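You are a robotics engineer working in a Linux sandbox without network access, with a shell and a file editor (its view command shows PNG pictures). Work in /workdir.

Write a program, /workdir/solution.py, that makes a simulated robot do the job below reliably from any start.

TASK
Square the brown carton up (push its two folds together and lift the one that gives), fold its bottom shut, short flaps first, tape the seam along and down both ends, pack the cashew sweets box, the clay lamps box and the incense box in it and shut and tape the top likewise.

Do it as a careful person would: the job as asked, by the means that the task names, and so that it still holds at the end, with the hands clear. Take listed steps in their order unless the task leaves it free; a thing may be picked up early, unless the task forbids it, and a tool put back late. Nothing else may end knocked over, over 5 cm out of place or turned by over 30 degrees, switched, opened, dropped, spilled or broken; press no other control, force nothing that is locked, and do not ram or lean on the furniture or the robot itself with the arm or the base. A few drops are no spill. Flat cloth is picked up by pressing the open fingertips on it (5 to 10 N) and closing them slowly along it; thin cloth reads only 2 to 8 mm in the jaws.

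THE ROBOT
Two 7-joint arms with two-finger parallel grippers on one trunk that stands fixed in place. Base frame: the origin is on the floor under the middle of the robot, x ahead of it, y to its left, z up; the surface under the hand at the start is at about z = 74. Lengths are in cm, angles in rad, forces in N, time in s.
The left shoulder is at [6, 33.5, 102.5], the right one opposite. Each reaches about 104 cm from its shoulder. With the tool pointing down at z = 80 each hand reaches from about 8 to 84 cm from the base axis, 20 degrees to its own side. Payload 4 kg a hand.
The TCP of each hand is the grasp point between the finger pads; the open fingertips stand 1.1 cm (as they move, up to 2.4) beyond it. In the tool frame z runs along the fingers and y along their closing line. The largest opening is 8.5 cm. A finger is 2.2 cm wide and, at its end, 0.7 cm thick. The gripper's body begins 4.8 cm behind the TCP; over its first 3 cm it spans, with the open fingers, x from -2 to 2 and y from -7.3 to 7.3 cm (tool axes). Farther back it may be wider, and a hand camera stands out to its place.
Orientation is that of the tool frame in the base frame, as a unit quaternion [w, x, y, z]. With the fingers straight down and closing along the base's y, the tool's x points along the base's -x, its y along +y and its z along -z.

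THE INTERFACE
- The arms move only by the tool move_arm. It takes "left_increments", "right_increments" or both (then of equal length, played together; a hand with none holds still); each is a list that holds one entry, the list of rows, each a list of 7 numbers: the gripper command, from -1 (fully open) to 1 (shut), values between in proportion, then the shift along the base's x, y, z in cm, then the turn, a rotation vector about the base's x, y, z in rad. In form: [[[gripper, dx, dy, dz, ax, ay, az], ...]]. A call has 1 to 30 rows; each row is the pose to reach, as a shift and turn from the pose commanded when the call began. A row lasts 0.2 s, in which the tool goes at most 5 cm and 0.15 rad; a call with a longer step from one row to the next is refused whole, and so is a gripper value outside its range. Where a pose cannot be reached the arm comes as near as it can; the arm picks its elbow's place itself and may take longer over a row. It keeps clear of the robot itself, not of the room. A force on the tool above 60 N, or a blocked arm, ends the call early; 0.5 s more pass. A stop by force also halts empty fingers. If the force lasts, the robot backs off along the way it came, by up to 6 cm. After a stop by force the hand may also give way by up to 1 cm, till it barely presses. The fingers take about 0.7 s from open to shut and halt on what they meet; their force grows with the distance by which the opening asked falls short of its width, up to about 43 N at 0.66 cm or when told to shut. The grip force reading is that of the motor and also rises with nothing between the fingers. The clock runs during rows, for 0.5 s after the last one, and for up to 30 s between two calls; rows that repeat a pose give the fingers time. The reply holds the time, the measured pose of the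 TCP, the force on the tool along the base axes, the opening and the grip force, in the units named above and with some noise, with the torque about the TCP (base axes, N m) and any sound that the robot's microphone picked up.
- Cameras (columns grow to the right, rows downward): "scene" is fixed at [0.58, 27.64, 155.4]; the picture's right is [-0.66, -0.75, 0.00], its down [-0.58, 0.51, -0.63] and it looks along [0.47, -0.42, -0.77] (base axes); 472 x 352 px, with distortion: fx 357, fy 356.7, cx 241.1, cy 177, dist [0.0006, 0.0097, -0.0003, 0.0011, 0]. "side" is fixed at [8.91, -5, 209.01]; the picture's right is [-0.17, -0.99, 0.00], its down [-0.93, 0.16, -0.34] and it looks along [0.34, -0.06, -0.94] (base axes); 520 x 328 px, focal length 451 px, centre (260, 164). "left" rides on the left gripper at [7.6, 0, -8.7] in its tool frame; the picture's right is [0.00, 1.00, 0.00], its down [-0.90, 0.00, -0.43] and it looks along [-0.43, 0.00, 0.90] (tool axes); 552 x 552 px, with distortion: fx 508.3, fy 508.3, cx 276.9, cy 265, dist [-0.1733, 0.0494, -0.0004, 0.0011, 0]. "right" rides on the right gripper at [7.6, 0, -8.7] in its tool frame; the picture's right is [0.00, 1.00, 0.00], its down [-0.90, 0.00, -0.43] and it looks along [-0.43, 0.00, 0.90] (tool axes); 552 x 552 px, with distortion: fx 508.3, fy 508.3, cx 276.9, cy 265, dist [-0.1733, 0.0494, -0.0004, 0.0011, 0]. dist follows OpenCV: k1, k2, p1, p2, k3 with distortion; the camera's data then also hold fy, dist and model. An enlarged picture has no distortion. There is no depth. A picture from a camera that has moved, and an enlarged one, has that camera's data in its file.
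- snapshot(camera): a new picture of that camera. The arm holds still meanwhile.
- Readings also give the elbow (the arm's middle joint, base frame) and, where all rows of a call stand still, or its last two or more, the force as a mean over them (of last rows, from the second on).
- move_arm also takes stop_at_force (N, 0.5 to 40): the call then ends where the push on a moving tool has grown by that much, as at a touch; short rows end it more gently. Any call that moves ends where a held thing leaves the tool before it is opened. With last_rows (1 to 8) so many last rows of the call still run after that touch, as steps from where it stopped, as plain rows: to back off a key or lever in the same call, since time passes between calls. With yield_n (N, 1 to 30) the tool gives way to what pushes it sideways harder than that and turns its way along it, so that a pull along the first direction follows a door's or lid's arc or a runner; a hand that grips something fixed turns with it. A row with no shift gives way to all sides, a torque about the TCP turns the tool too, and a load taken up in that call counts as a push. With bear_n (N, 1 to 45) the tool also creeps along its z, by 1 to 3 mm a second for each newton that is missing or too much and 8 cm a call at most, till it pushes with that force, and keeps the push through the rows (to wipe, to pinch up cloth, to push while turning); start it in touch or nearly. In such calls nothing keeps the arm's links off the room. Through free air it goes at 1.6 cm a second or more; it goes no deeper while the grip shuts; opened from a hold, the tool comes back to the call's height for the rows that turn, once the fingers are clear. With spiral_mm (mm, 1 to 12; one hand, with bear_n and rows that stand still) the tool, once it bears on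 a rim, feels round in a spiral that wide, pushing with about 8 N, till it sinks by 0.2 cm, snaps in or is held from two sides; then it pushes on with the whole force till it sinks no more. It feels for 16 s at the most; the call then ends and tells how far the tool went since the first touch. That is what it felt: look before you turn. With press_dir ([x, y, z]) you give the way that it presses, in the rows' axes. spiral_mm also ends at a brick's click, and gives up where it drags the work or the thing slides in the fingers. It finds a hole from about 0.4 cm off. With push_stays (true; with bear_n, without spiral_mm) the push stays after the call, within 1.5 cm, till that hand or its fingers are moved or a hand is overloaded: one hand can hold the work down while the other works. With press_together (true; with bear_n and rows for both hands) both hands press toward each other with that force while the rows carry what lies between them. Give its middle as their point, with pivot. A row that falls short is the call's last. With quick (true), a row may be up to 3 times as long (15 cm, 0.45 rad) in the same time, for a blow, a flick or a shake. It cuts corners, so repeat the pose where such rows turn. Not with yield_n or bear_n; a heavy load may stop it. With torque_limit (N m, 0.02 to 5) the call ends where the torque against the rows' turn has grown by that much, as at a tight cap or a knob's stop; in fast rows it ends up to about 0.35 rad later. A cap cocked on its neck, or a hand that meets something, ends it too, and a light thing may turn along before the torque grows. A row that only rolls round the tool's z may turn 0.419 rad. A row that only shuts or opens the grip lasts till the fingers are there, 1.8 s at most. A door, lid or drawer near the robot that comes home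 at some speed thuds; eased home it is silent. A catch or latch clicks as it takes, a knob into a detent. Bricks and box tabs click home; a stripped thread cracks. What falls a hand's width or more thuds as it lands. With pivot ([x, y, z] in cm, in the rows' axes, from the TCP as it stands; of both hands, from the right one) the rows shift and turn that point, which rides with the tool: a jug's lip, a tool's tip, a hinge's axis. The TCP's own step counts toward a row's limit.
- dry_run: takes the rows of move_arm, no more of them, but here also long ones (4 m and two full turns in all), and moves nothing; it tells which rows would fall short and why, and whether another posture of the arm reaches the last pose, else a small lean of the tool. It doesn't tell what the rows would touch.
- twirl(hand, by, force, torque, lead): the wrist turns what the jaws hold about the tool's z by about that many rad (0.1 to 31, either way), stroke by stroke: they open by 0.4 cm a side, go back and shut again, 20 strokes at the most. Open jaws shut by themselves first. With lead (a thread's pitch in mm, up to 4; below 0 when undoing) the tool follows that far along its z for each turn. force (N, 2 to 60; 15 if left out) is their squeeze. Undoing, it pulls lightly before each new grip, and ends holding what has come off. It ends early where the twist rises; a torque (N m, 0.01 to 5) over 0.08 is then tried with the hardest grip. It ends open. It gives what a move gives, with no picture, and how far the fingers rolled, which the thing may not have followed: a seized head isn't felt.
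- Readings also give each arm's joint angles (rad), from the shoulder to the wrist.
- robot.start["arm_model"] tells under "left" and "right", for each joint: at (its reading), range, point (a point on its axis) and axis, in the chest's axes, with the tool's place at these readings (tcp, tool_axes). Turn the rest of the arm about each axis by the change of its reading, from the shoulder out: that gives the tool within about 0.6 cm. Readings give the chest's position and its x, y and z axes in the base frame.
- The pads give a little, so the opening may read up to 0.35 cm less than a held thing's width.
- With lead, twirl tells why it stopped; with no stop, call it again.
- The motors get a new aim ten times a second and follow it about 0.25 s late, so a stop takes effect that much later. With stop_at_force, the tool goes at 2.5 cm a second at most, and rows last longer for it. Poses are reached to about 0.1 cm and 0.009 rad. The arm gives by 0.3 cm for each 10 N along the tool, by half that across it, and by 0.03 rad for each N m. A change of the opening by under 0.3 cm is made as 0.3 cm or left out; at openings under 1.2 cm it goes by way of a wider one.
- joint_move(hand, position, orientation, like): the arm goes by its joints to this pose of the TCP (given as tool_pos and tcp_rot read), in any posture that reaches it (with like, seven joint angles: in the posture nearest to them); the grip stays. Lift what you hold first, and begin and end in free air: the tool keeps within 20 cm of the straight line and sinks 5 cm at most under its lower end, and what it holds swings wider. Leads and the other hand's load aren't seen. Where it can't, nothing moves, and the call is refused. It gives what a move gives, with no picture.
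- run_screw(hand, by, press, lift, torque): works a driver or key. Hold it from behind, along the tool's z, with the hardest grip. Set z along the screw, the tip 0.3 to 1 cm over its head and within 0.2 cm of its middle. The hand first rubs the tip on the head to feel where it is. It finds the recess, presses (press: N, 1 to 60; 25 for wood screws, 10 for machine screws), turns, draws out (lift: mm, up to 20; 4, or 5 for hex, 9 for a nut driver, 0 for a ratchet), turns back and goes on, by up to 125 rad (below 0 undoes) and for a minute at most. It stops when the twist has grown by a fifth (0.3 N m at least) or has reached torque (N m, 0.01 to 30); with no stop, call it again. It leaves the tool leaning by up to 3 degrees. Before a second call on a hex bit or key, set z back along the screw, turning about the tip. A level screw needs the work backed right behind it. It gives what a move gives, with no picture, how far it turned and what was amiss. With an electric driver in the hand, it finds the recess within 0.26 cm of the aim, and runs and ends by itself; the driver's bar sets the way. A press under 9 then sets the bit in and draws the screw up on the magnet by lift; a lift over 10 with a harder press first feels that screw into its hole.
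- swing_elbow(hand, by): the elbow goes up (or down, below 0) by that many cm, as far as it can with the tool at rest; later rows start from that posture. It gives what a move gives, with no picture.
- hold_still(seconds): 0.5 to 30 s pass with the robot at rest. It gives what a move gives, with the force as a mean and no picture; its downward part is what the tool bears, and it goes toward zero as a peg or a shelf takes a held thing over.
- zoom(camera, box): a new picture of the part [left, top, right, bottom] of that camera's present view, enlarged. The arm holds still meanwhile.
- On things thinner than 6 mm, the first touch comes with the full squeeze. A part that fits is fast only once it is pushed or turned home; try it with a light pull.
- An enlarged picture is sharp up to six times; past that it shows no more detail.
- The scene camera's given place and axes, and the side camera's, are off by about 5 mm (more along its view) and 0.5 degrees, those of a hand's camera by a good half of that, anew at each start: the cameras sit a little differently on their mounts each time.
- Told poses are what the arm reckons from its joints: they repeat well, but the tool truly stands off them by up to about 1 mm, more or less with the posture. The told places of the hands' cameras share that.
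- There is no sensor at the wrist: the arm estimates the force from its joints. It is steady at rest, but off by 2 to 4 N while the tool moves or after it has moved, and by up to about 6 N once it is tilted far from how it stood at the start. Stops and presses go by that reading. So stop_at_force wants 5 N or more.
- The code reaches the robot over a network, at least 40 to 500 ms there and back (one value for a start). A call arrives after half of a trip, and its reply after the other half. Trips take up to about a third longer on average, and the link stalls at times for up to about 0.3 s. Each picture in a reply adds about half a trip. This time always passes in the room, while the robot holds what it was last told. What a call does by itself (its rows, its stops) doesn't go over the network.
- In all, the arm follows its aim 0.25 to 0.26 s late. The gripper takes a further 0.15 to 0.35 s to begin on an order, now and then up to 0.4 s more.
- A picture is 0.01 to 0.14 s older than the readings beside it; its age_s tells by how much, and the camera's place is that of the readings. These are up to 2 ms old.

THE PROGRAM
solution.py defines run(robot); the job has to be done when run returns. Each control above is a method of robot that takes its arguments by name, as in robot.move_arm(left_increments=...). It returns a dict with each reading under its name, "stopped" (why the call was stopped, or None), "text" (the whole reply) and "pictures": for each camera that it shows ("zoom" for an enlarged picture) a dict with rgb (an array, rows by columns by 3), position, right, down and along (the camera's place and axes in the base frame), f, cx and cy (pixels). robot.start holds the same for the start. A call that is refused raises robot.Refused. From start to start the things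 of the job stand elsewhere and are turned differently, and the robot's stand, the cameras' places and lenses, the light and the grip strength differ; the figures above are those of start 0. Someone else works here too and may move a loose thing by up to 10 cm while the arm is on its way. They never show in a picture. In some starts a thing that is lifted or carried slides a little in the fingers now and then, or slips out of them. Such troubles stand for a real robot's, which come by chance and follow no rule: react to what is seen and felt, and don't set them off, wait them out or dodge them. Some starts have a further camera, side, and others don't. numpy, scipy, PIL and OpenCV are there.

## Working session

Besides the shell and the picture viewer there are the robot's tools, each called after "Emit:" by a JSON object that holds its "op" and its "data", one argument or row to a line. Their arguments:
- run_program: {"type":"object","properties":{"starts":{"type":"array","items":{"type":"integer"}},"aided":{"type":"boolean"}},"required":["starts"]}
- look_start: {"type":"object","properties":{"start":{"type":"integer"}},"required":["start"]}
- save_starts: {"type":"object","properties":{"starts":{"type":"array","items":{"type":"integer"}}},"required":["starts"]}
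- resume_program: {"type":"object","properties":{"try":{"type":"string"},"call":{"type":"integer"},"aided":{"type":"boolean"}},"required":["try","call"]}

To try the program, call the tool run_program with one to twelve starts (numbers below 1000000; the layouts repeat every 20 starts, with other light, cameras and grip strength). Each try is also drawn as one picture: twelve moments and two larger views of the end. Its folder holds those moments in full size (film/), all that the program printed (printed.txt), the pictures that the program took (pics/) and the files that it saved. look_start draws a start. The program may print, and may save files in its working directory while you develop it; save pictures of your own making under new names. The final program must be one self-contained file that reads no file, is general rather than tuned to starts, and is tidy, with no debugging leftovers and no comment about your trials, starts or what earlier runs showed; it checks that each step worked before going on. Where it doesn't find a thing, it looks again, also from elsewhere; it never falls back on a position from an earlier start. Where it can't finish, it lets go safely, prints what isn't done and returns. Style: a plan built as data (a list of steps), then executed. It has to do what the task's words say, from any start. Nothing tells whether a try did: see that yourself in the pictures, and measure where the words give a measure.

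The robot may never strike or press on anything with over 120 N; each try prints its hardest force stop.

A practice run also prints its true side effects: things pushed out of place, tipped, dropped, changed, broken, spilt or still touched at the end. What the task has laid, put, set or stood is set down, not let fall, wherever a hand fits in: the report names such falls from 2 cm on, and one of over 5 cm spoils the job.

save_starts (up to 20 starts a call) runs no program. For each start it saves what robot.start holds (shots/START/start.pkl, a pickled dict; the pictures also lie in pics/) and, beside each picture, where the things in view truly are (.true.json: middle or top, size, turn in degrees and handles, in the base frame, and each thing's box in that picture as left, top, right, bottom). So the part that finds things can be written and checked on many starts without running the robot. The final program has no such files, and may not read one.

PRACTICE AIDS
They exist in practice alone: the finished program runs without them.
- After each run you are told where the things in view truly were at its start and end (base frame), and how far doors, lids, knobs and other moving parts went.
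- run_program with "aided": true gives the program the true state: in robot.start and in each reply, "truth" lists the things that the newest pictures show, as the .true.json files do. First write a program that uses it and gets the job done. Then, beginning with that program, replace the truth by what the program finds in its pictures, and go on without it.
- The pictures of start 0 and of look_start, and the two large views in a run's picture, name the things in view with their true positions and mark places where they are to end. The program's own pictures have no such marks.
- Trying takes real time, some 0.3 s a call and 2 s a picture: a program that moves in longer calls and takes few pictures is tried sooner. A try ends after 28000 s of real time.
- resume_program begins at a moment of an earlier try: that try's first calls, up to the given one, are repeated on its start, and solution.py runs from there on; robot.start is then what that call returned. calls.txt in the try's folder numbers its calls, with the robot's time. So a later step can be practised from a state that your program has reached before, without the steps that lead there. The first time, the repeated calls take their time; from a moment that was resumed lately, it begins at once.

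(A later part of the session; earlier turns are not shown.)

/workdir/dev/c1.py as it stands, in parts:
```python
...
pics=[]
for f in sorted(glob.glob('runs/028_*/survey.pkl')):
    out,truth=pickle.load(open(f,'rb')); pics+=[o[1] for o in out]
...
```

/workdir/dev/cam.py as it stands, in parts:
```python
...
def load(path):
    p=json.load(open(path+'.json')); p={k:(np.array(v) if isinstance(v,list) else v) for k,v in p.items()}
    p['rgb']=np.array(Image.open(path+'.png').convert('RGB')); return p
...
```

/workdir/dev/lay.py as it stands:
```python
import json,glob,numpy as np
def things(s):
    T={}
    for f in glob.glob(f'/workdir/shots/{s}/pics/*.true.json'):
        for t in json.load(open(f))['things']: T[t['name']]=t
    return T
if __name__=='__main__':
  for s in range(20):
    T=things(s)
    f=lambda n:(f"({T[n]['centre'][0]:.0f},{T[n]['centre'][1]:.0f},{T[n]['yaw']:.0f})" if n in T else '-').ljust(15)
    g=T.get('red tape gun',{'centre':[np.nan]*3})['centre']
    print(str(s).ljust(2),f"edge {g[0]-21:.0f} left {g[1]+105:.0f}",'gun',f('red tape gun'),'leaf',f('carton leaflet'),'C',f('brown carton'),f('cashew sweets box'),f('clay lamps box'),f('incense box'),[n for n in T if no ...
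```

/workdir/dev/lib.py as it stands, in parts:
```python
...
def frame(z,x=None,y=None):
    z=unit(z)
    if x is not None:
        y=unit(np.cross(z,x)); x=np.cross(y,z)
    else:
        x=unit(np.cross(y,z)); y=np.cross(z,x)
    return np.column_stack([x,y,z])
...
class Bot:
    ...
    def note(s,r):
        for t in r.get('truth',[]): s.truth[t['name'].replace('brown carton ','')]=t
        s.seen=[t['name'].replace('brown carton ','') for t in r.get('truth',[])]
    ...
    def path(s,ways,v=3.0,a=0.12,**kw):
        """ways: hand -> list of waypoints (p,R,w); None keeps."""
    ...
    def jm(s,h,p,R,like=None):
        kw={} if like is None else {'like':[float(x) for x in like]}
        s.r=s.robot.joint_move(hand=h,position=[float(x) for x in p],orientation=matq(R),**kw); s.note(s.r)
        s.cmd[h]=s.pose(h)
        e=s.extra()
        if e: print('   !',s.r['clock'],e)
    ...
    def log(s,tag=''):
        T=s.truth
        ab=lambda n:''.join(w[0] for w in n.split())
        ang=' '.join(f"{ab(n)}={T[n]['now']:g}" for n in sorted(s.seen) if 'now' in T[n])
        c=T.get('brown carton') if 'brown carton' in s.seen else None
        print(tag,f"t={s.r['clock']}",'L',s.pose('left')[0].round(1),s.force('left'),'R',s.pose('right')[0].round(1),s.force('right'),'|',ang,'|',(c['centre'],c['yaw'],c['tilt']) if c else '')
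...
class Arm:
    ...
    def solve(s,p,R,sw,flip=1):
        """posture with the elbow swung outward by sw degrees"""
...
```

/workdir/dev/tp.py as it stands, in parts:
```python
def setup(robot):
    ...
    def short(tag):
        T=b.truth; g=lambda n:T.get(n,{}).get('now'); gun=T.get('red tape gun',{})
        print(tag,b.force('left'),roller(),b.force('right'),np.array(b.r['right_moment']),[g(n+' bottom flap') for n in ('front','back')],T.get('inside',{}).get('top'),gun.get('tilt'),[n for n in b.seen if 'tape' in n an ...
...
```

View /workdir/v/a.png

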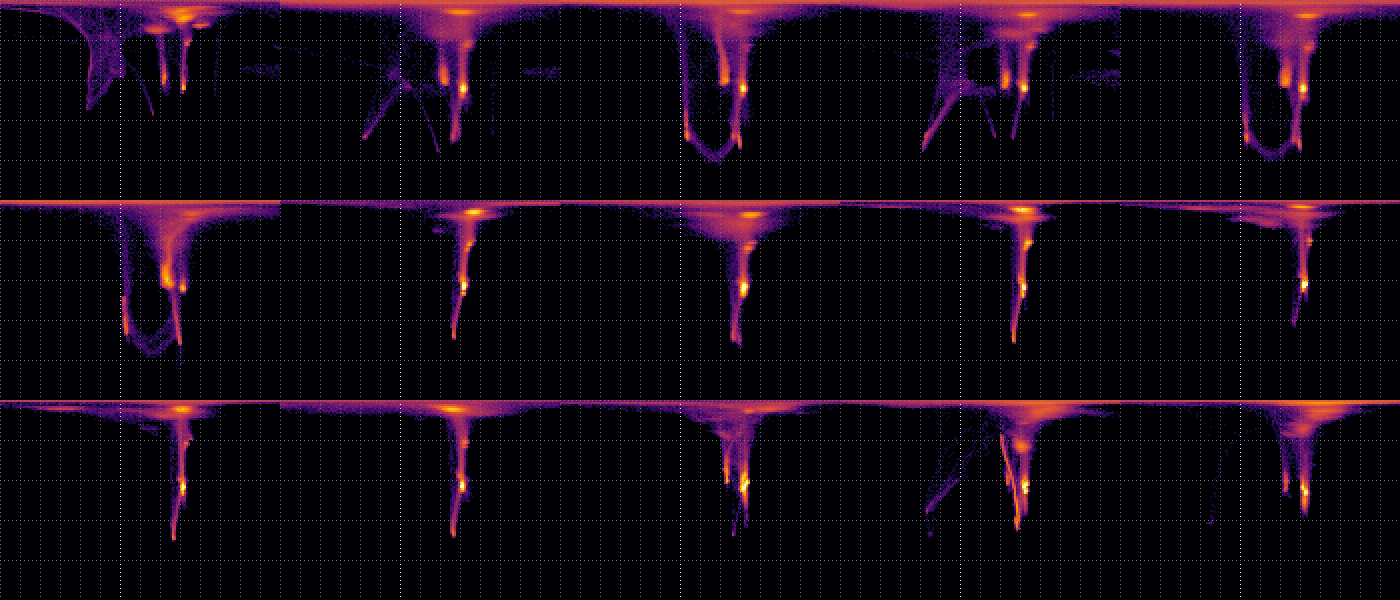

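View /workdir/v/b.png

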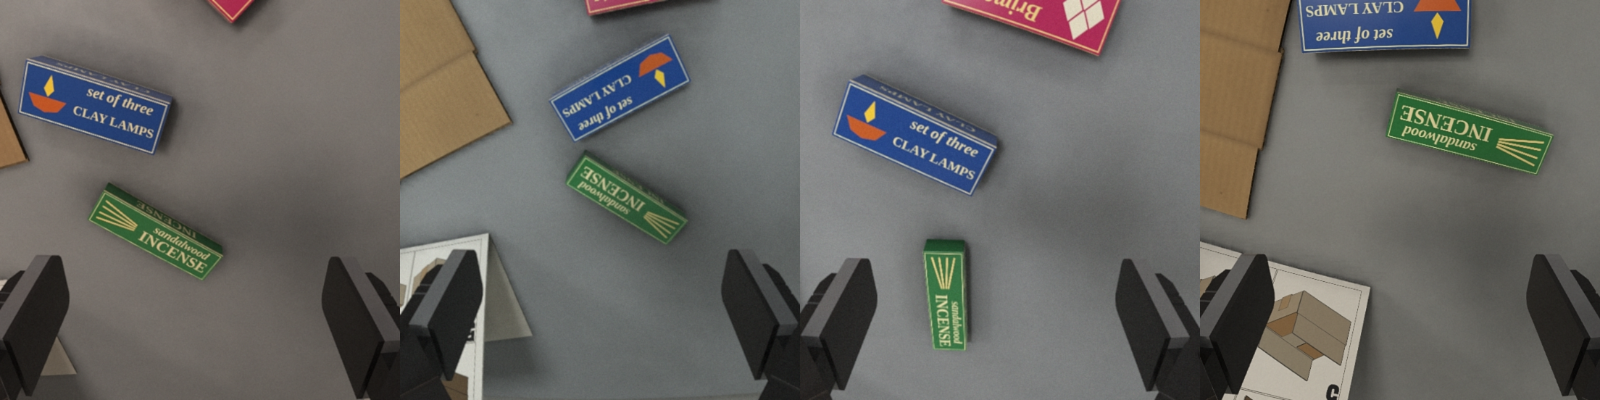

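```bash
cd /workdir && grep -h "out of reach\|short" runs/0*/printed.txt | cut -c1-420 | head -5; grep -h "stopped in row" runs/00[3-7]*/printed.txt | cut -c1-330 | head -3; mkdir -p dev/src && cat > dev/src/a_base.py <<'E'
"""Square a flat carton up, shut and tape its bottom, pack three boxes, shut and tape its top.

Lengths are in cm, angles in degrees and forces in N. A thing's own frame has its origin on the
table under its middle; the carton's has x across its seam and y along it, toward the left hand.
"""
import re
from dataclasses import dataclass, replace
from functools import partial
from itertools import product
from typing import Callable

import cv2
import numpy as np
from scipy.spatial.transform import Rotation

X, Y, Z = np.eye(3)
TABLE = 74.0
SIDES = {"left": 1, "right": -1}
OPEN, SHUT = 8.5, 0.0


class Trouble(Exception):
    """A step did not go as it should."""


# ---------------------------------------------------------------- geometry

def vec(*values):
    return np.array(values, float)


def unit(vector):
    return np.asarray(vector, float) / np.linalg.norm(vector)


def rot(axis, angle):
    return Rotation.from_rotvec(np.radians(angle) * axis).as_matrix()


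def turn_between(start, end):
    return Rotation.from_matrix(end @ start.T).as_rotvec()


def wrapped(angle, period=360):
    return (angle + period / 2) % period - period / 2


def sweep(start, end, step=5.0):
    """Evenly spaced values after start, up to and with end."""
    return np.linspace(start, end, max(1, int(np.ceil(abs(end - start) / step))) + 1)[1:]


DOWN = np.column_stack([X, -Y, -Z])


def finger_length(opening):
    return np.interp(opening, [0, 2, 4, 6, 7.5, OPEN], [2.4, 2.4, 2.22, 1.87, 1.46, 1.1])


@dataclass(frozen=True)
class Aim:
    """A pose of a hand's TCP, with the opening of its fingers."""
    at: np.ndarray
    axes: np.ndarray
    opening: float

    @property
    def tip(self):
        return self.at + finger_length(self.opening) * self.axes[:, 2]

    def shifted(self, by):
        return replace(self, at=self.at + by)

    def opened(self, opening):
        return replace(self, opening=opening)


@dataclass(frozen=True)
class Place:
    """Where a thing stands on the table and how it is turned."""
    x: float
    y: float
    turn: float = 0.0

    @property
    def origin(self):
        return vec(self.x, self.y, TABLE)

    @property
    def axes(self):
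        return rot(Z, self.turn)

    def world(self, points):
        return self.origin + np.asarray(points, float) @ self.axes.T

    def local(self, points):
        return (points - self.origin) @ self.axes

    def aim(self, tip, axes, opening=SHUT):
        """The aim that has the fingertips at a point of this frame."""
        return Aim(self.world(tip - finger_length(opening) * axes[:, 2]), self.axes @ axes, opening)

    def distance(self, other):
        return np.hypot(self.x - other.x, self.y - other.y)

    def way_to(self, other):
        start, end = vec(self.x, self.y, self.turn), vec(other.x, other.y, other.turn)
        share = 5.0 / max(5.0, abs(other.turn - self.turn))
        return [Place(*(start + part * (end - start))) for part in sweep(0, 1, share)]


# ---------------------------------------------------------------- the things

CARD = 0.35
END, FLANK = 12.2, 8.68                # from the carton's middle to its short and its long walls
SHORT_HINGE, LONG_HINGE = 4.7, 5.05    # from the middle of the walls to the flaps' hinges
FLAP = 8.5
FOLD = 20.5                            # from the middle of the flat carton to its folds
END_WALL = 17.0
WAIST = {"lying": FLANK + CARD / 2, "bottom": LONG_HINGE + FLAP, "top": LONG_HINGE + CARD / 2}

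BOXES = {"cashew sweets box": (13.0, 5.6, 3.4),
         "clay lamps box": (13.5, 5.2, 3.8),
         "incense box": (15.0, 4.2, 2.4)}

# Hue, half its range and least saturation, once the table is made grey.
COLOURS = {"carton": (36.5, 9, 0.25),
           "tape gun": (4, 9, 0.3),
           "cashew sweets box": (339, 15, 0.13),
           "clay lamps box": (220, 22, 0.2),
           "incense box": (122, 38, 0.17)}

# The tape gun's frame: x from the handle to the roller, y toward the blade, z along the roll.
GUN_ROLLER, ROLLER_RADIUS = vec(14.15, -5.05, 2.9), 1.2
GUN_GRIP = vec(-5.0, -1.7, 3.2)


def block(xs, ys, zs):
    return np.array(list(product(xs, ys, zs)), float)


def disc(x, y, z, radius):
    angles = np.radians(np.arange(0, 360, 12))
    return vec(x, y, z) + radius * np.column_stack([np.cos(angles), np.sin(angles), 0 * angles])


def box_block(size):
    length, width, height = size
    return block((-length / 2, length / 2), (-width / 2, width / 2), (0, height))


GUN_HUB = disc(3.6, 0.85, 5.45, 3.55)
GUN_HANDLE = block((-15.3, -1.9), (-2.8, -0.6), (1.6, 4.8))
FLAT_CARTON = block((-13.5, 13.5), (0.15 - FOLD, FOLD - 0.15), (0.3, 1.0))


def carton_parts(posture, skew, flaps):
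    """The squared carton as convex parts; flaps are the folds of its left, right, far and near flap."""
    low = -WAIST["top" if posture == "top" else "bottom"]
    outer = CARD / 2
    parts = [block((-FLANK - outer, FLANK + outer), (-END - outer, END + outer), (low, SHORT_HINGE + outer))]
    hinges = [(Y, END, FLANK, SHORT_HINGE), (-Y, END, FLANK, SHORT_HINGE),
              (X, FLANK, END, LONG_HINGE), (-X, FLANK, END, LONG_HINGE)]
    for (out, distance, half, height), fold in zip(hinges, flaps):
        along, face = flap_axes(out, fold)
        flap = block((0.45 - half, half - 0.45), (0, FLAP), (-outer, outer))
        parts.append(distance * out + height * Z + flap @ [np.cross(Z, out), along, face])
    sheared = np.array([[np.cos(np.radians(skew)), -np.sin(np.radians(skew)), 0], Y, Z])
    laid = rot(Y, 90 if posture == "lying" else 0)
    return [part @ sheared @ laid.T + WAIST[posture] * Z for part in parts]


def flap_axes(out, fold):
    """The direction from a flap's hinge to its edge, and the way its outer face looks."""
    sin, cos = np.sin(np.radians(fold)), np.cos(np.radians(fold))
    return cos * Z - sin * out, cos * out + sin * Z


def standing(parts):
    """The shape of a rigid thing, as a function of its x, y and turn."""
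    return lambda values: [Place(*values).world(part) for part in parts]


E
cat > dev/src/b_vision.py <<'E'
# ---------------------------------------------------------------- seeing

CAMERA_AT = vec(7.6, 0, -8.7)
CAMERA_AXES = np.column_stack([Y, unit([-0.9, 0, -0.43]), unit([-0.43, 0, 0.9])])
PAD_OUTLINE = [(1.1, -2.6), (1.1, 0.8), (0.8, 1.1), (-0.8, 1.1), (-1.1, 0.8), (-1.1, -2.6)]


def looking(eye, target):
    """The aim that has a hand's camera at eye, looking at target."""
    along = unit(target - eye)
    right = unit(np.cross(along, X))
    axes = np.column_stack([right, np.cross(along, right), along]) @ CAMERA_AXES.T
    return Aim(eye - axes @ CAMERA_AT, axes, OPEN)


def table_colour(picture):
    rgb = cv2.blur(picture["rgb"], (3, 3)).reshape(-1, 3).astype(np.float32)
    high, low = rgb.max(1), rgb.min(1)
    plain = high - low < 0.25 * high
    return np.median(rgb[plain & (high > 0.7 * np.median(high[plain]))], axis=0)


class View:
    """A hand camera's picture, freed of distortion, colour cast and the error of its mount."""

    def __init__(self, picture, grey, mount):
        self.axes = np.column_stack([picture["right"], picture["down"], picture["along"]])
        self.eye = picture["position"] + self.axes @ mount
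        self.focal, self.centre = 0.95 * picture["f"], vec(picture["cx"], picture["cy"]) - 0.5
        lens, plain = (np.array([[fx, 0, self.centre[0]], [0, fy, self.centre[1]], [0, 0, 1]])
                       for fx, fy in ((picture["f"], picture.get("fy", picture["f"])), (self.focal,) * 2))
        rgb = cv2.undistort(picture["rgb"], lens, np.array(picture.get("dist", [0.0] * 5)), None, plain)
        self.rgb = cv2.GaussianBlur(rgb.astype(np.float32), (0, 0), 1.0) / grey
        hue, saturation, value = cv2.split(cv2.cvtColor(self.rgb, cv2.COLOR_RGB2HSV))
        self.masks = {name: (abs(wrapped(hue - middle)) < half) & (saturation > least) & (saturation * value > 0.06)
                      for name, (middle, half, least) in COLOURS.items()}
        self.masks["fingers"] = (value < 0.5) & (saturation * value < 0.06)

    def pixels(self, points):
        seen = (points - self.eye) @ self.axes
        return self.centre + self.focal * seen[..., :2] / np.maximum(seen[..., 2:], 1.0)

    def on_level(self, pixels, height):
        rays = np.column_stack([(pixels - self.centre) / self.focal, np.ones(len(pixels))]) @ self.axes.T
        return self.eye + rays * (TABLE + height - self.eye[2]) / np.minimum(rays[:, 2:], -0.05)

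    def blobs(self, name, height, least_area, gap):
        """Middle and long axis of the largest patches of a colour, joined over gaps of so many cm."""
        scale = self.focal / (self.eye[2] - TABLE - height)
        mask = cv2.morphologyEx(self.masks[name].astype(np.uint8), cv2.MORPH_OPEN, np.ones((3, 3)))
        _, labels = cv2.connectedComponents(cv2.dilate(mask, np.ones((1 + int(gap * scale),) * 2)))
        labels *= mask
        areas = np.bincount(labels.ravel())[1:] / scale ** 2
        for label in np.argsort(-areas)[:3]:
            if areas[label] > least_area:
                points = self.on_level(np.argwhere(labels == label + 1)[:, ::-1], height)[:, :2]
                axis = np.linalg.eigh(np.cov(points.T))[1][:, 1]
                yield (*points.mean(0), np.degrees(np.arctan2(axis[1], axis[0])))

    def outline(self, parts):
        """Points on the outline of convex parts, as weights of their corners, with outward normals."""
        corners = self.pixels(np.vstack(parts))
        covered = np.zeros(self.rgb.shape[:2], np.uint8)
        pick, first, weights, normals = np.eye(len(corners)), 0, [], []
        for part in parts:
            own = corners[first:first + len(part)].astype(np.float32)
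            hull = first + cv2.convexHull(own, returnPoints=False)[:, 0]
            first += len(part)
            cv2.fillConvexPoly(covered, corners[hull].round().astype(np.int32), 1)
            for start, end in zip(hull, np.roll(hull, -1)):
                edge = corners[end] - corners[start]
                count = min(round(np.linalg.norm(edge) / 7), 80)
                for share in (np.arange(count) + 0.5) / max(count, 1):
                    weights.append((1 - share) * pick[start] + share * pick[end])
                    normals.append(edge[::-1] * (1, -1) / np.hypot(*edge))
        weights, normals = np.reshape(weights, (-1, len(corners))), np.reshape(normals, (-1, 2))
        points = weights @ corners
        inside = ((points > 10) & (points < np.array(covered.shape[::-1]) - 10)).all(1)
        keep = inside & (sample(covered, points + 2.5 * normals) < 0.5)
        return weights[keep], normals[keep]

    def edges(self, name, points, normals, reach):
        """How far out from each point a colour ends, whether it does, and whether a finger hides it."""
        depth = 4 + reach // 3
        steps = np.arange(-reach - depth, reach + depth) + 0.5
        lines = points[:, None] + steps[:, None] * normals[:, None]
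        sums = np.pad(np.cumsum(sample(self.masks[name], lines), axis=1), ((0, 0), (1, 0)))
        means = (sums[:, depth:] - sums[:, :-depth]) / depth
        offsets = np.arange(-reach, reach + 1)
        strength = means[:, :-depth] - 1.5 * means[:, depth:] - 0.1 * abs(offsets) / reach
        found = strength.max(1) > 0.3
        hidden = ~found & (sample(self.masks["fingers"], points - 3 * normals) > 0.5)
        return offsets[strength.argmax(1)], found, hidden


def sample(image, pixels):
    """The image's values at pixels, zero outside it."""
    columns, rows = np.moveaxis(np.round(pixels).astype(int), -1, 0)
    padded = np.pad(image, ((1, 1), (1, 1)) + ((0, 0),) * (image.ndim - 2))
    return padded[np.clip(rows + 1, 0, image.shape[0] + 1), np.clip(columns + 1, 0, image.shape[1] + 1)]


def fit(views, name, shape, guess, spread):
    """Adjust a shape's values till its outline lies on a colour's; also gives the share that does."""
    guess, spread = np.array(guess, float), np.array(spread, float)
    values = guess.copy()
    for reach in (30, 20, 12, 8, 5, 5):
        parts = shape(values)
        nudged = [np.vstack(shape(values + nudge)) for nudge in np.diag(spread / 100)]
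        slopes, gaps, visible = [], [], 0
        for view in views:
            weights, normals = view.outline(parts)
            points = weights @ view.pixels(np.vstack(parts))
            gap, found, hidden = view.edges(name, points, normals, reach)
            moved = [((weights @ view.pixels(corners) - points) * normals).sum(1) for corners in nudged]
            slopes.append(100 * np.column_stack(moved)[found])
            gaps.append(gap[found])
            visible += (~hidden).sum()
        slopes, gaps = np.vstack(slopes), np.concatenate(gaps)
        if len(gaps) < 10:
            return values, 0.0
        change = np.zeros(len(values))
        for slack in np.geomspace(reach, 1 + reach / 8, 5):
            trust = 0.1 / (1 + ((gaps - slopes @ change) / slack) ** 2)
            change = np.linalg.solve(slopes.T * trust @ slopes + np.eye(len(values)),
                                     slopes.T * trust @ gaps + (guess - values) / spread)
        values = values + change * spread
    return values, (abs(gaps - slopes @ change) < 3.5).sum() / visible


def best_fit(views, name, shape, guesses, spread):
    fits = [fit(views, name, shape, guess, spread) for guess in guesses]
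    return max(fits, key=lambda result: result[1], default=(None, 0.0))


def mount_error(view, hand):
    """How far the camera sits from its told place, in its own axes, judged by the open finger pads."""
    pads = [np.array([(x, side * OPEN / 2, z) for x, z in PAD_OUTLINE]) @ hand.axes.T + hand.at for side in (1, -1)]
    shift, match = fit([view], "fingers", lambda by: [pad - view.axes @ by for pad in pads], [0] * 3, [0.5] * 3)
    return shift if match > 0.4 else np.zeros(3)


def first_edge(view, start, outward, length):
    """How far from start the first long straight edge crosses the table's plane, or the view ends."""
    steps, across = np.arange(0, length, 0.25), np.arange(-16, 16, 0.25)
    grid = start + steps[:, None, None] * outward + across[:, None] * np.cross(Z, outward)
    shade = np.log(cv2.blur(sample(view.rgb, view.pixels(grid)), (9, 3)) + 0.05)
    change = shade[4:] - shade[:-4]
    strength = np.percentile(abs(change[..., 1]) + 2 * abs(change[..., 0] - change[..., 2]), 20, axis=1)
    strong = np.flatnonzero(strength > 0.05)
    return steps[strong[0] + 4] if len(strong) else length


E
cat > dev/t1.py <<'E'
exec(open('dev/src/a_base.py').read()); exec(open('dev/src/b_vision.py').read())
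import pickle,glob,time,sys
sys.path.insert(0,'dev')
from lay import things
from PIL import Image
np.set_printoptions(precision=2,suppress=True,linewidth=200)
def qmat(q): return Rotation.from_quat([q[1],q[2],q[3],q[0]]).as_matrix()
def draw(view,parts):
    im=(view.rgb*120).clip(0,255).astype(np.uint8).copy(); w,n=view.outline(parts)
    for p in w@view.pixels(np.vstack(parts)): cv2.circle(im,tuple(p.round().astype(int)),1,(0,255,0),-1)
    return im
if __name__=='__main__':
  M=[];T=[]
  for s in range(20):
    S=pickle.load(open(f'shots/{s}/start.pkl','rb'))
    for h in SIDES:
        p=S['pictures'][h]; v=View(p,table_colour(p),np.zeros(3)); hand=Aim(np.array(S[h+'_tool_pos']),qmat(S[h+'_tcp_rot']),OPEN)
        pads=[np.array([(x, side * OPEN / 2, z) for x, z in PAD_OUTLINE]) @ hand.axes.T + hand.at for side in (1, -1)]
        sh,m=fit([v],'fingers',lambda by: [pad - v.axes @ by for pad in pads],[0]*3,[.5]*3); M.append([*sh,m])
        if s<3: T.append(draw(v,[pad-v.axes@sh for pad in pads])[310:])
  M=np.array(M); print(M[:12]); print(M.mean(0),M.std(0),M.min(0),M.max(0))
  Image.fromarray(np.vstack([np.hstack(T[i:i+2]) for i in (0,2,4)])).save('v/a.png')
E
python3 dev/t1.py
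```

```text
right hand would fall short: row 2 (row 2: joint 6, 7 at its end (1 is at the shoulder); short by 85.1 cm and 0.0 rad; no clear posture reaches the last pose from here) ['stopped', 'text', 'right hand would fall short', 'truth', 'pictures']
   ! 2.4 ['right hand out of reach, approached as far as the arm can: row 8 (row 8: joint 6, 7 at its end (1 is at the shoulder); short by 1.1 cm and 0.017 rad)']
   ! 3.3 ['right hand out of reach, approached as far as the arm can: row 1 (row 1: joint 6, 7 at its end (1 is at the shoulder); short by 2.0 cm and 0.017 rad)']
   ! 16.6 ['left hand out of reach, approached as far as the arm can: row 11 (row 11: joint 6, 7 at its end (1 is at the shoulder); short by 0.1 cm and 0.052 rad)']
   ! 142.9 ['left hand out of reach, approached as far as the arm can: row 16 (row 16: joint 4 at its end (1 is at the shoulder); short by 0.7 cm and 0.035 rad)']
   ! 9.0 ["stopped in row 12 (right hand): the force on the tool changed by as much as was asked; the commanded pose now lies on the row's line, as far along as the tool got"]
   ! 8.3 ["stopped in row 11 (right hand): the force on the tool changed by as much as was asked; the commanded pose now lies on the row's line, as far along as the tool got"]
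   ! 23.8 ['stops so far: 1', 'stopped in row 5 (right hand): the arm was blocked (hand on something outside); the commanded pose is now the measured one']
[[ 0.2   0.08  0.58  0.87]
 [-0.12  0.07  0.42  0.94]
 [-0.02  0.13 -0.1   0.92]
 [ 0.1   0.1  -0.41  0.92]
 [ 0.29 -0.11 -0.24  0.83]
 [ 0.1   0.02 -0.14  0.99]
 [ 0.1   0.24  0.59  0.96]
 [-0.16 -0.12 -0.23  1.  ]
 [ 0.22 -0.15 -0.14  0.96]
 [-0.02 -0.04  0.45  0.88]
 [ 0.04  0.15  0.58  0.89]
 [-0.18  0.12  0.69  0.9 ]]
[-0.02  0.09  0.23  0.9 ] [0.16 0.16 0.37 0.15] [-0.35 -0.27 -0.75  0.  ] [0.29 0.39 0.97 1.  ]
```

View /workdir/v/a.png

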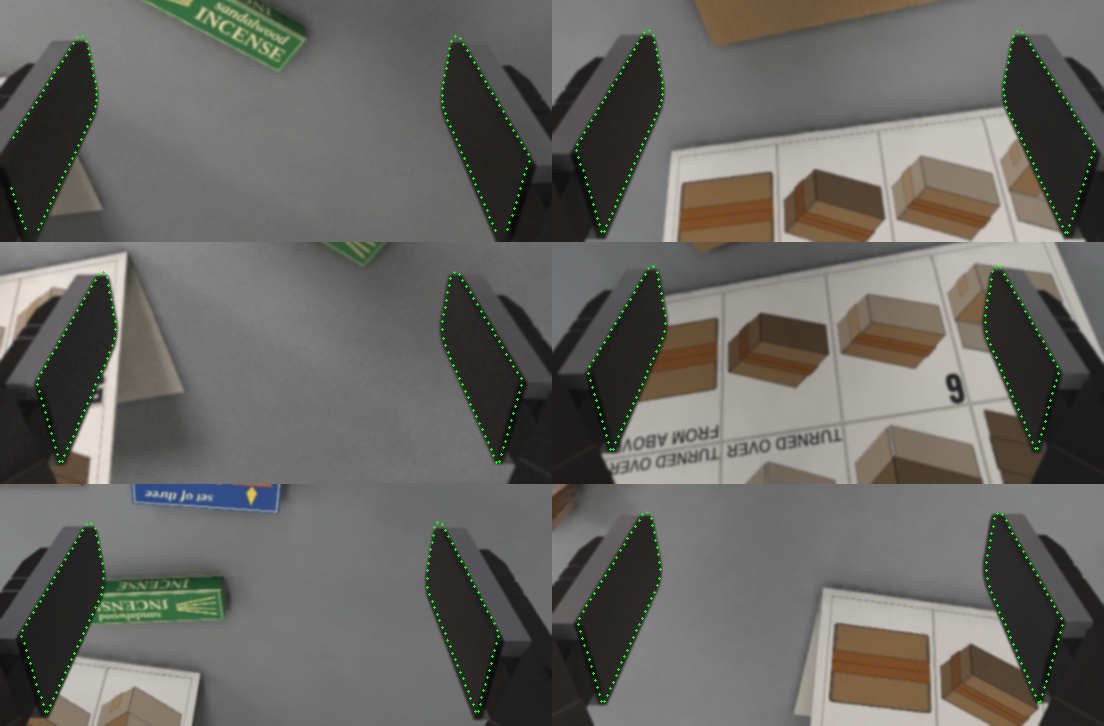

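```bash
cd /workdir && sed -i 's/^PAD_OUTLINE = .*/PAD_OUTLINE = [(1.1, -2.6), (1.1, 0.6), (0.8, 0.9), (-0.8, 0.9), (-1.1, 0.6), (-1.1, -2.6)]/' dev/src/b_vision.py && cat > dev/t2.py <<'E'
import sys; sys.path.insert(0,'dev')
from t1 import *
E={0:[],1:[]};M=[]
def boxfit(v,name):
    return best_fit([v],name,standing([box_block(BOXES[name])]),v.blobs(name,2.5,15,1.5),(5,5,20))
for s in range(20):
    S=pickle.load(open(f'shots/{s}/start.pkl','rb')); T=things(s)
    for h in SIDES:
        p=S['pictures'][h]; g=table_colour(p); v=View(p,g,np.zeros(3)); hand=Aim(np.array(S[h+'_tool_pos']),qmat(S[h+'_tcp_rot']),OPEN)
        m=mount_error(v,hand); M.append(m)
        if not m.any(): print('nocal',s,h,S[h+'_width'],g)
        for c,v in enumerate((v,View(p,g,m))):
            for n in BOXES:
                r,sc=boxfit(v,n)
                px=v.pixels(Place(*T[n]['centre'][:2],T[n]['yaw']).world(box_block(BOXES[n])))
                if (px>5).all() and (px<547).all() and px[:,1].max()<420:
                    E[c].append([*(r[:2]-T[n]['centre'][:2]),wrapped(r[2]-T[n]['yaw'],180),sc])
                    if c and (sc<0.8 or np.abs(E[c][-1][:2]).max()>.45): print(s,n,np.array(E[c][-1]))
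print(np.mean(M,0),np.std(M,0))
for c in E: print(len(E[c]),np.mean(E[c],0),np.std(E[c],0))
ims=[]
for f in sorted(glob.glob('runs/028_*/survey.pkl')):
    out,T=pickle.load(open(f,'rb'))
    for k,(h,p,(tp,tR)) in enumerate(out):
        t0=time.time(); g=table_colour(p); m=mount_error(View(p,g,np.zeros(3)),Aim(tp,tR,OPEN)); v=View(p,g,m); parts=[]
        def rep(n,r,sc,t,per=180): print(' ',n,r[:2]-t[:2],round(wrapped(r[2]-t[2],per),1),round(sc,2))
        print(f,h,m)
        if k==0:
            for n in BOXES:
                r,sc=boxfit(v,n); rep(n,r,sc,[*T[n]['centre'][:2],T[n]['yaw']]); parts+=standing([box_block(BOXES[n])])(r)
            print('  left edge',20+first_edge(v,vec(58,20,74),Y,35))
        if k==1:
            r,sc=best_fit([v],'carton',standing([FLAT_CARTON]),[(x,y,a+90) for x,y,a in v.blobs('carton',1,300,1)],(5,5,20))
            c=T['brown carton']; rep('flat',r,sc,[*Place(*c['centre'][:2],c['yaw']).world([8.5,0,0])[:2],c['yaw']+90]); parts=standing([FLAT_CARTON])(r)
        if k==2:
            r,sc=best_fit([v],'tape gun',standing([GUN_HUB,GUN_HANDLE]),[(x,y,a+d) for x,y,a in v.blobs('tape gun',5,30,4) for d in (0,180)],(5,5,20))
            c=T['red tape gun']; rep('gun',r,sc,[*c['centre'][:2],c['yaw']],360); parts=standing([GUN_HUB,GUN_HANDLE,disc(14.15,-5.05,5.5,1.2)])(r)
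            print('  near edge',r[0]-first_edge(v,vec(r[0],r[1],74),-X,40),c['centre'][0]-21)
        ims.append(draw(v,parts)); print('  t',round(time.time()-t0,2))
Image.fromarray(np.vstack([np.hstack(ims[i:i+3]) for i in (0,3)])).save('v/a.png')
E
python3 dev/t2.py
```

```text
1 clay lamps box [ 0.82  0.19 -0.67  0.61]
2 cashew sweets box [0.41 0.53 0.2  0.83]
3 clay lamps box [0.7  0.09 0.43 0.6 ]
4 clay lamps box [ 0.13 -0.05 -0.29  0.73]
5 incense box [0.46 0.18 0.79 0.99]
6 incense box [ 0.48 -0.05  0.51  0.99]
8 cashew sweets box [ 0.18 -0.02 -2.34  0.45]
8 clay lamps box [ 0.26 -0.05 -0.27  0.75]
12 cashew sweets box [ 0.31  0.43 -0.36  0.67]
13 clay lamps box [0.53 0.03 0.08 0.74]
13 incense box [0.55 0.11 0.28 0.98]
15 clay lamps box [ 0.45 -0.26 -0.07  0.76]
15 incense box [ 0.57 -0.11 -0.22  1.  ]
nocal 16 left 8.53 [121. 109. 114.]
16 clay lamps box [ 0.68 -0.38 -0.69  0.48]
16 incense box [-0.44 -0.02 -0.34  0.75]
[-0.02  0.17  0.04] [0.16 0.17 0.37]
31 [ 0.07 -0.01  0.06  0.85] [0.28 0.22 0.5  0.16]
30 [ 0.31  0.01 -0.02  0.85] [0.24 0.19 0.65 0.16]
runs/028_start11/survey.pkl left [-0.35  0.1   0.66]
  cashew sweets box [-0.28  0.04] -2.5 0.67
  clay lamps box [-0.35  0.04] -0.4 0.82
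  incense box [-0.36  0.07] 0.2 1.0
  left edge 39.75
  t 0.14
runs/028_start11/survey.pkl right [0.17 0.15 0.15]
  flat [-0.46 -0.33] 0.3 0.93
  t 0.13
runs/028_start11/survey.pkl right [0.13 0.13 0.06]
  gun [-0.47 -0.05] 0.6 0.93
  near edge 22.677297787237826 22.9
  t 0.15
runs/028_start12/survey.pkl left [0.11 0.04 0.16]
  cashew sweets box [ 0.25 -0.33] 0.3 0.9
  clay lamps box [0.36 0.15] 0.3 1.0
  incense box [0.02 0.26] -0.3 1.0
  left edge 53.75
  t 0.15
runs/028_start12/survey.pkl right [-0.19 -0.05 -0.07]
  flat [-0.09 -0.15] 0.5 0.95
  t 0.13
runs/028_start12/survey.pkl right [-0.19 -0.04 -0.11]
  gun [-0.14 -0.05] 0.9 0.96
  near edge 28.011506665169684 27.9
  t 0.15
```

View /workdir/v/a.png

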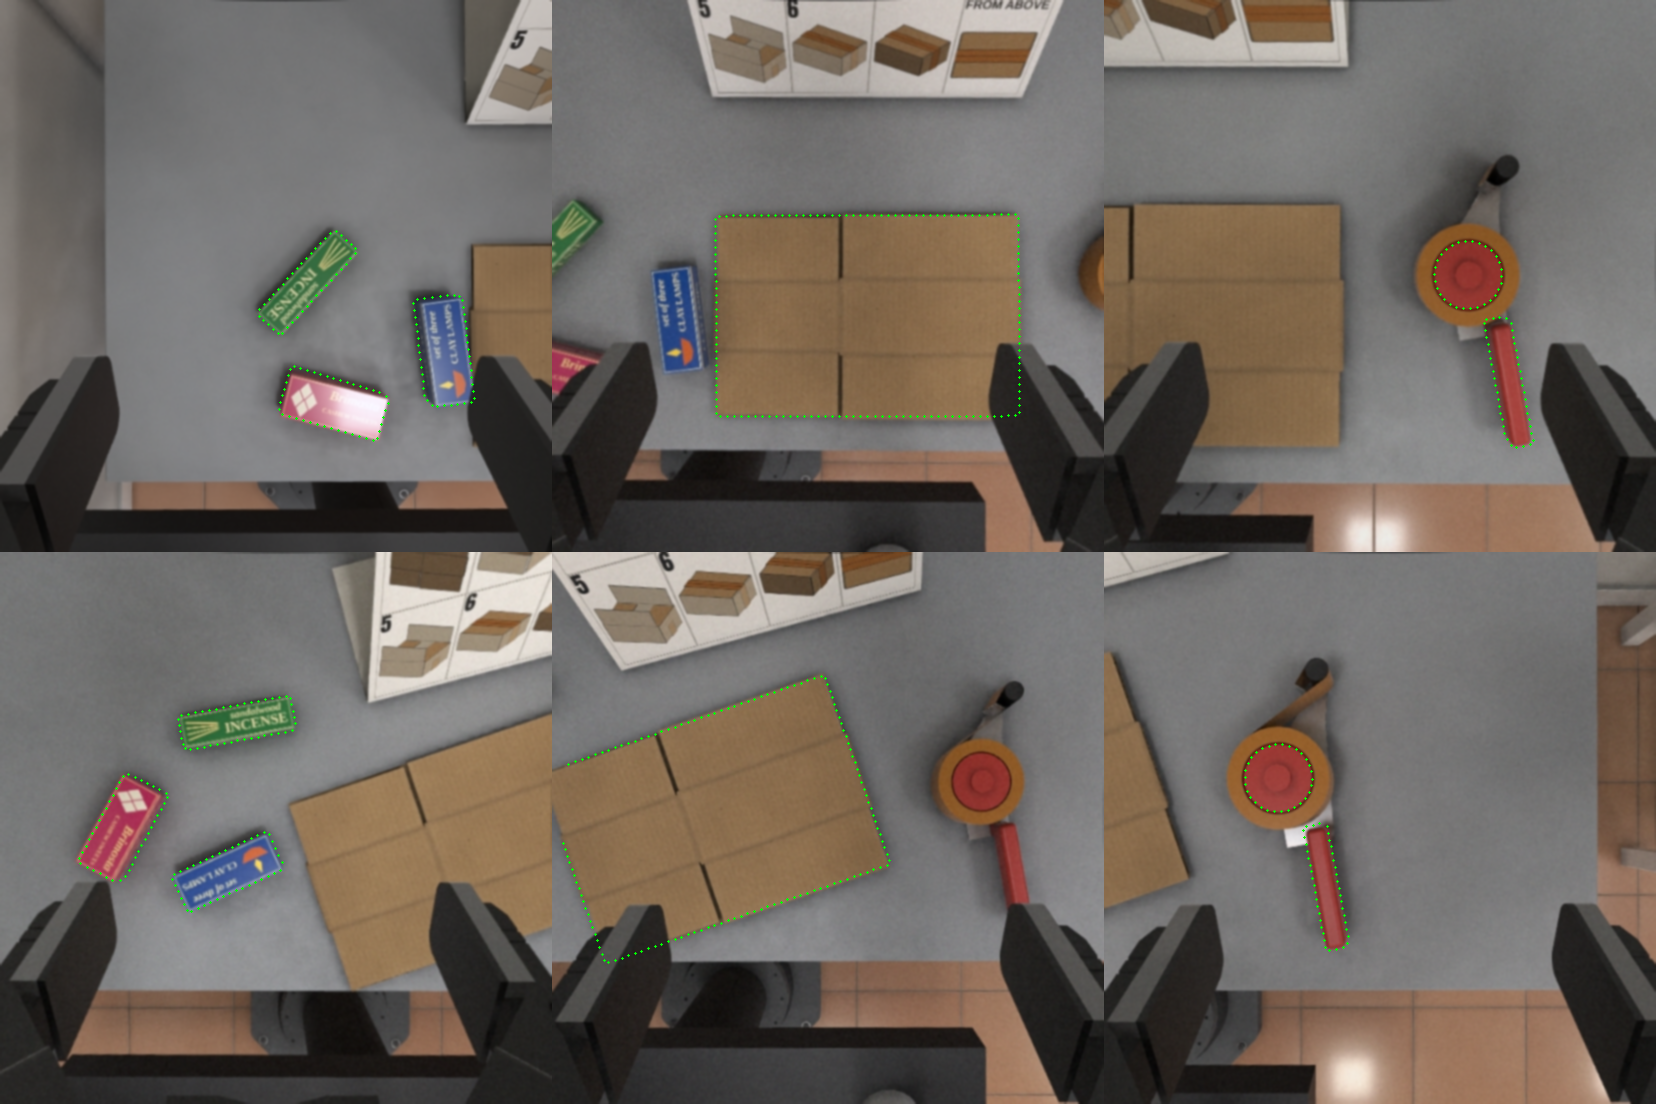

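```bash
cd /workdir && sed -i 's/^PAD_OUTLINE = .*/PAD_OUTLINE = [(1.28, -2.5), (1.28, 0.65), (0.98, 0.95), (-0.62, 0.95), (-0.92, 0.65), (-0.92, -2.5)]/' dev/src/b_vision.py && python3 - <<'E'
s=open('dev/src/b_vision.py').read()
a=s.index('        self.masks = {name'); b=s.index('    def pixels')
s=s[:a]+'''        tinted = saturation * value > 0.05
        self.masks = {"fingers": (value < 0.5) & ~tinted}
        for name, (middle, half, least) in COLOURS.items():
            mask = (abs(wrapped(hue - middle)) < half) & (saturation > least) & tinted
            mask = cv2.medianBlur(mask.astype(np.uint8), 3)
            self.masks[name] = cv2.morphologyEx(mask, cv2.MORPH_CLOSE, np.ones((13 if name in BOXES else 5,) * 2))

'''+s[b:]
s=s.replace("cv2.morphologyEx(self.masks[name].astype(np.uint8), cv2.MORPH_OPEN","cv2.morphologyEx(self.masks[name], cv2.MORPH_OPEN")
open('dev/src/b_vision.py','w').write(s)
E
python3 dev/t2.py | head -14; cat > dev/t3.py <<'E'
import sys; sys.path.insert(0,'dev')
from t1 import *
ims=[];ms=[]
for s in (1,8,16):
    p=pickle.load(open(f'shots/{s}/start.pkl','rb'))['pictures']['left']; v=View(p,table_colour(p),np.zeros(3)); parts=[]
    for n in BOXES:
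        r,sc=best_fit([v],n,standing([box_block(BOXES[n])]),v.blobs(n,2.5,15,1.5),(5,5,20))
        if r is not None: parts+=standing([box_block(BOXES[n])])(r)
    ims.append(cv2.resize(draw(v,parts),(450,450))); ms.append(cv2.resize((np.dstack([v.masks[n] for n in ('cashew sweets box','incense box','clay lamps box')])*180+v.masks['fingers'][...,None]*70).astype(np.uint8),(450,450)))
Image.fromarray(np.vstack([np.hstack(ims),np.hstack(ms)])).save('v/a.png')
E
python3 dev/t3.py
```

```text
0 clay lamps box [0.11 0.04 0.67 0.71]
1 clay lamps box [ 0.57  0.13 -0.03  0.61]
2 cashew sweets box [0.1  0.27 0.67 0.72]
3 clay lamps box [0.52 0.09 0.21 0.59]
4 clay lamps box [ 0.02 -0.06 -0.34  0.72]
8 cashew sweets box [ 0.03  0.09 -3.04  0.49]
8 clay lamps box [0.13 0.07 0.58 0.75]
12 cashew sweets box [ 0.22  0.39 -0.27  0.65]
nocal 16 left 8.53 [121. 109. 114.]
16 clay lamps box [ 0.68 -0.38 -0.67  0.46]
[-0.02 -0.02  0.02] [0.16 0.17 0.38]
31 [ 0.06 -0.02  0.09  0.86] [0.25 0.22 0.56 0.18]
30 [ 0.14  0.01 -0.01  0.87] [0.22 0.16 0.76 0.17]
runs/028_start11/survey.pkl left [-0.34 -0.09  0.65]
```

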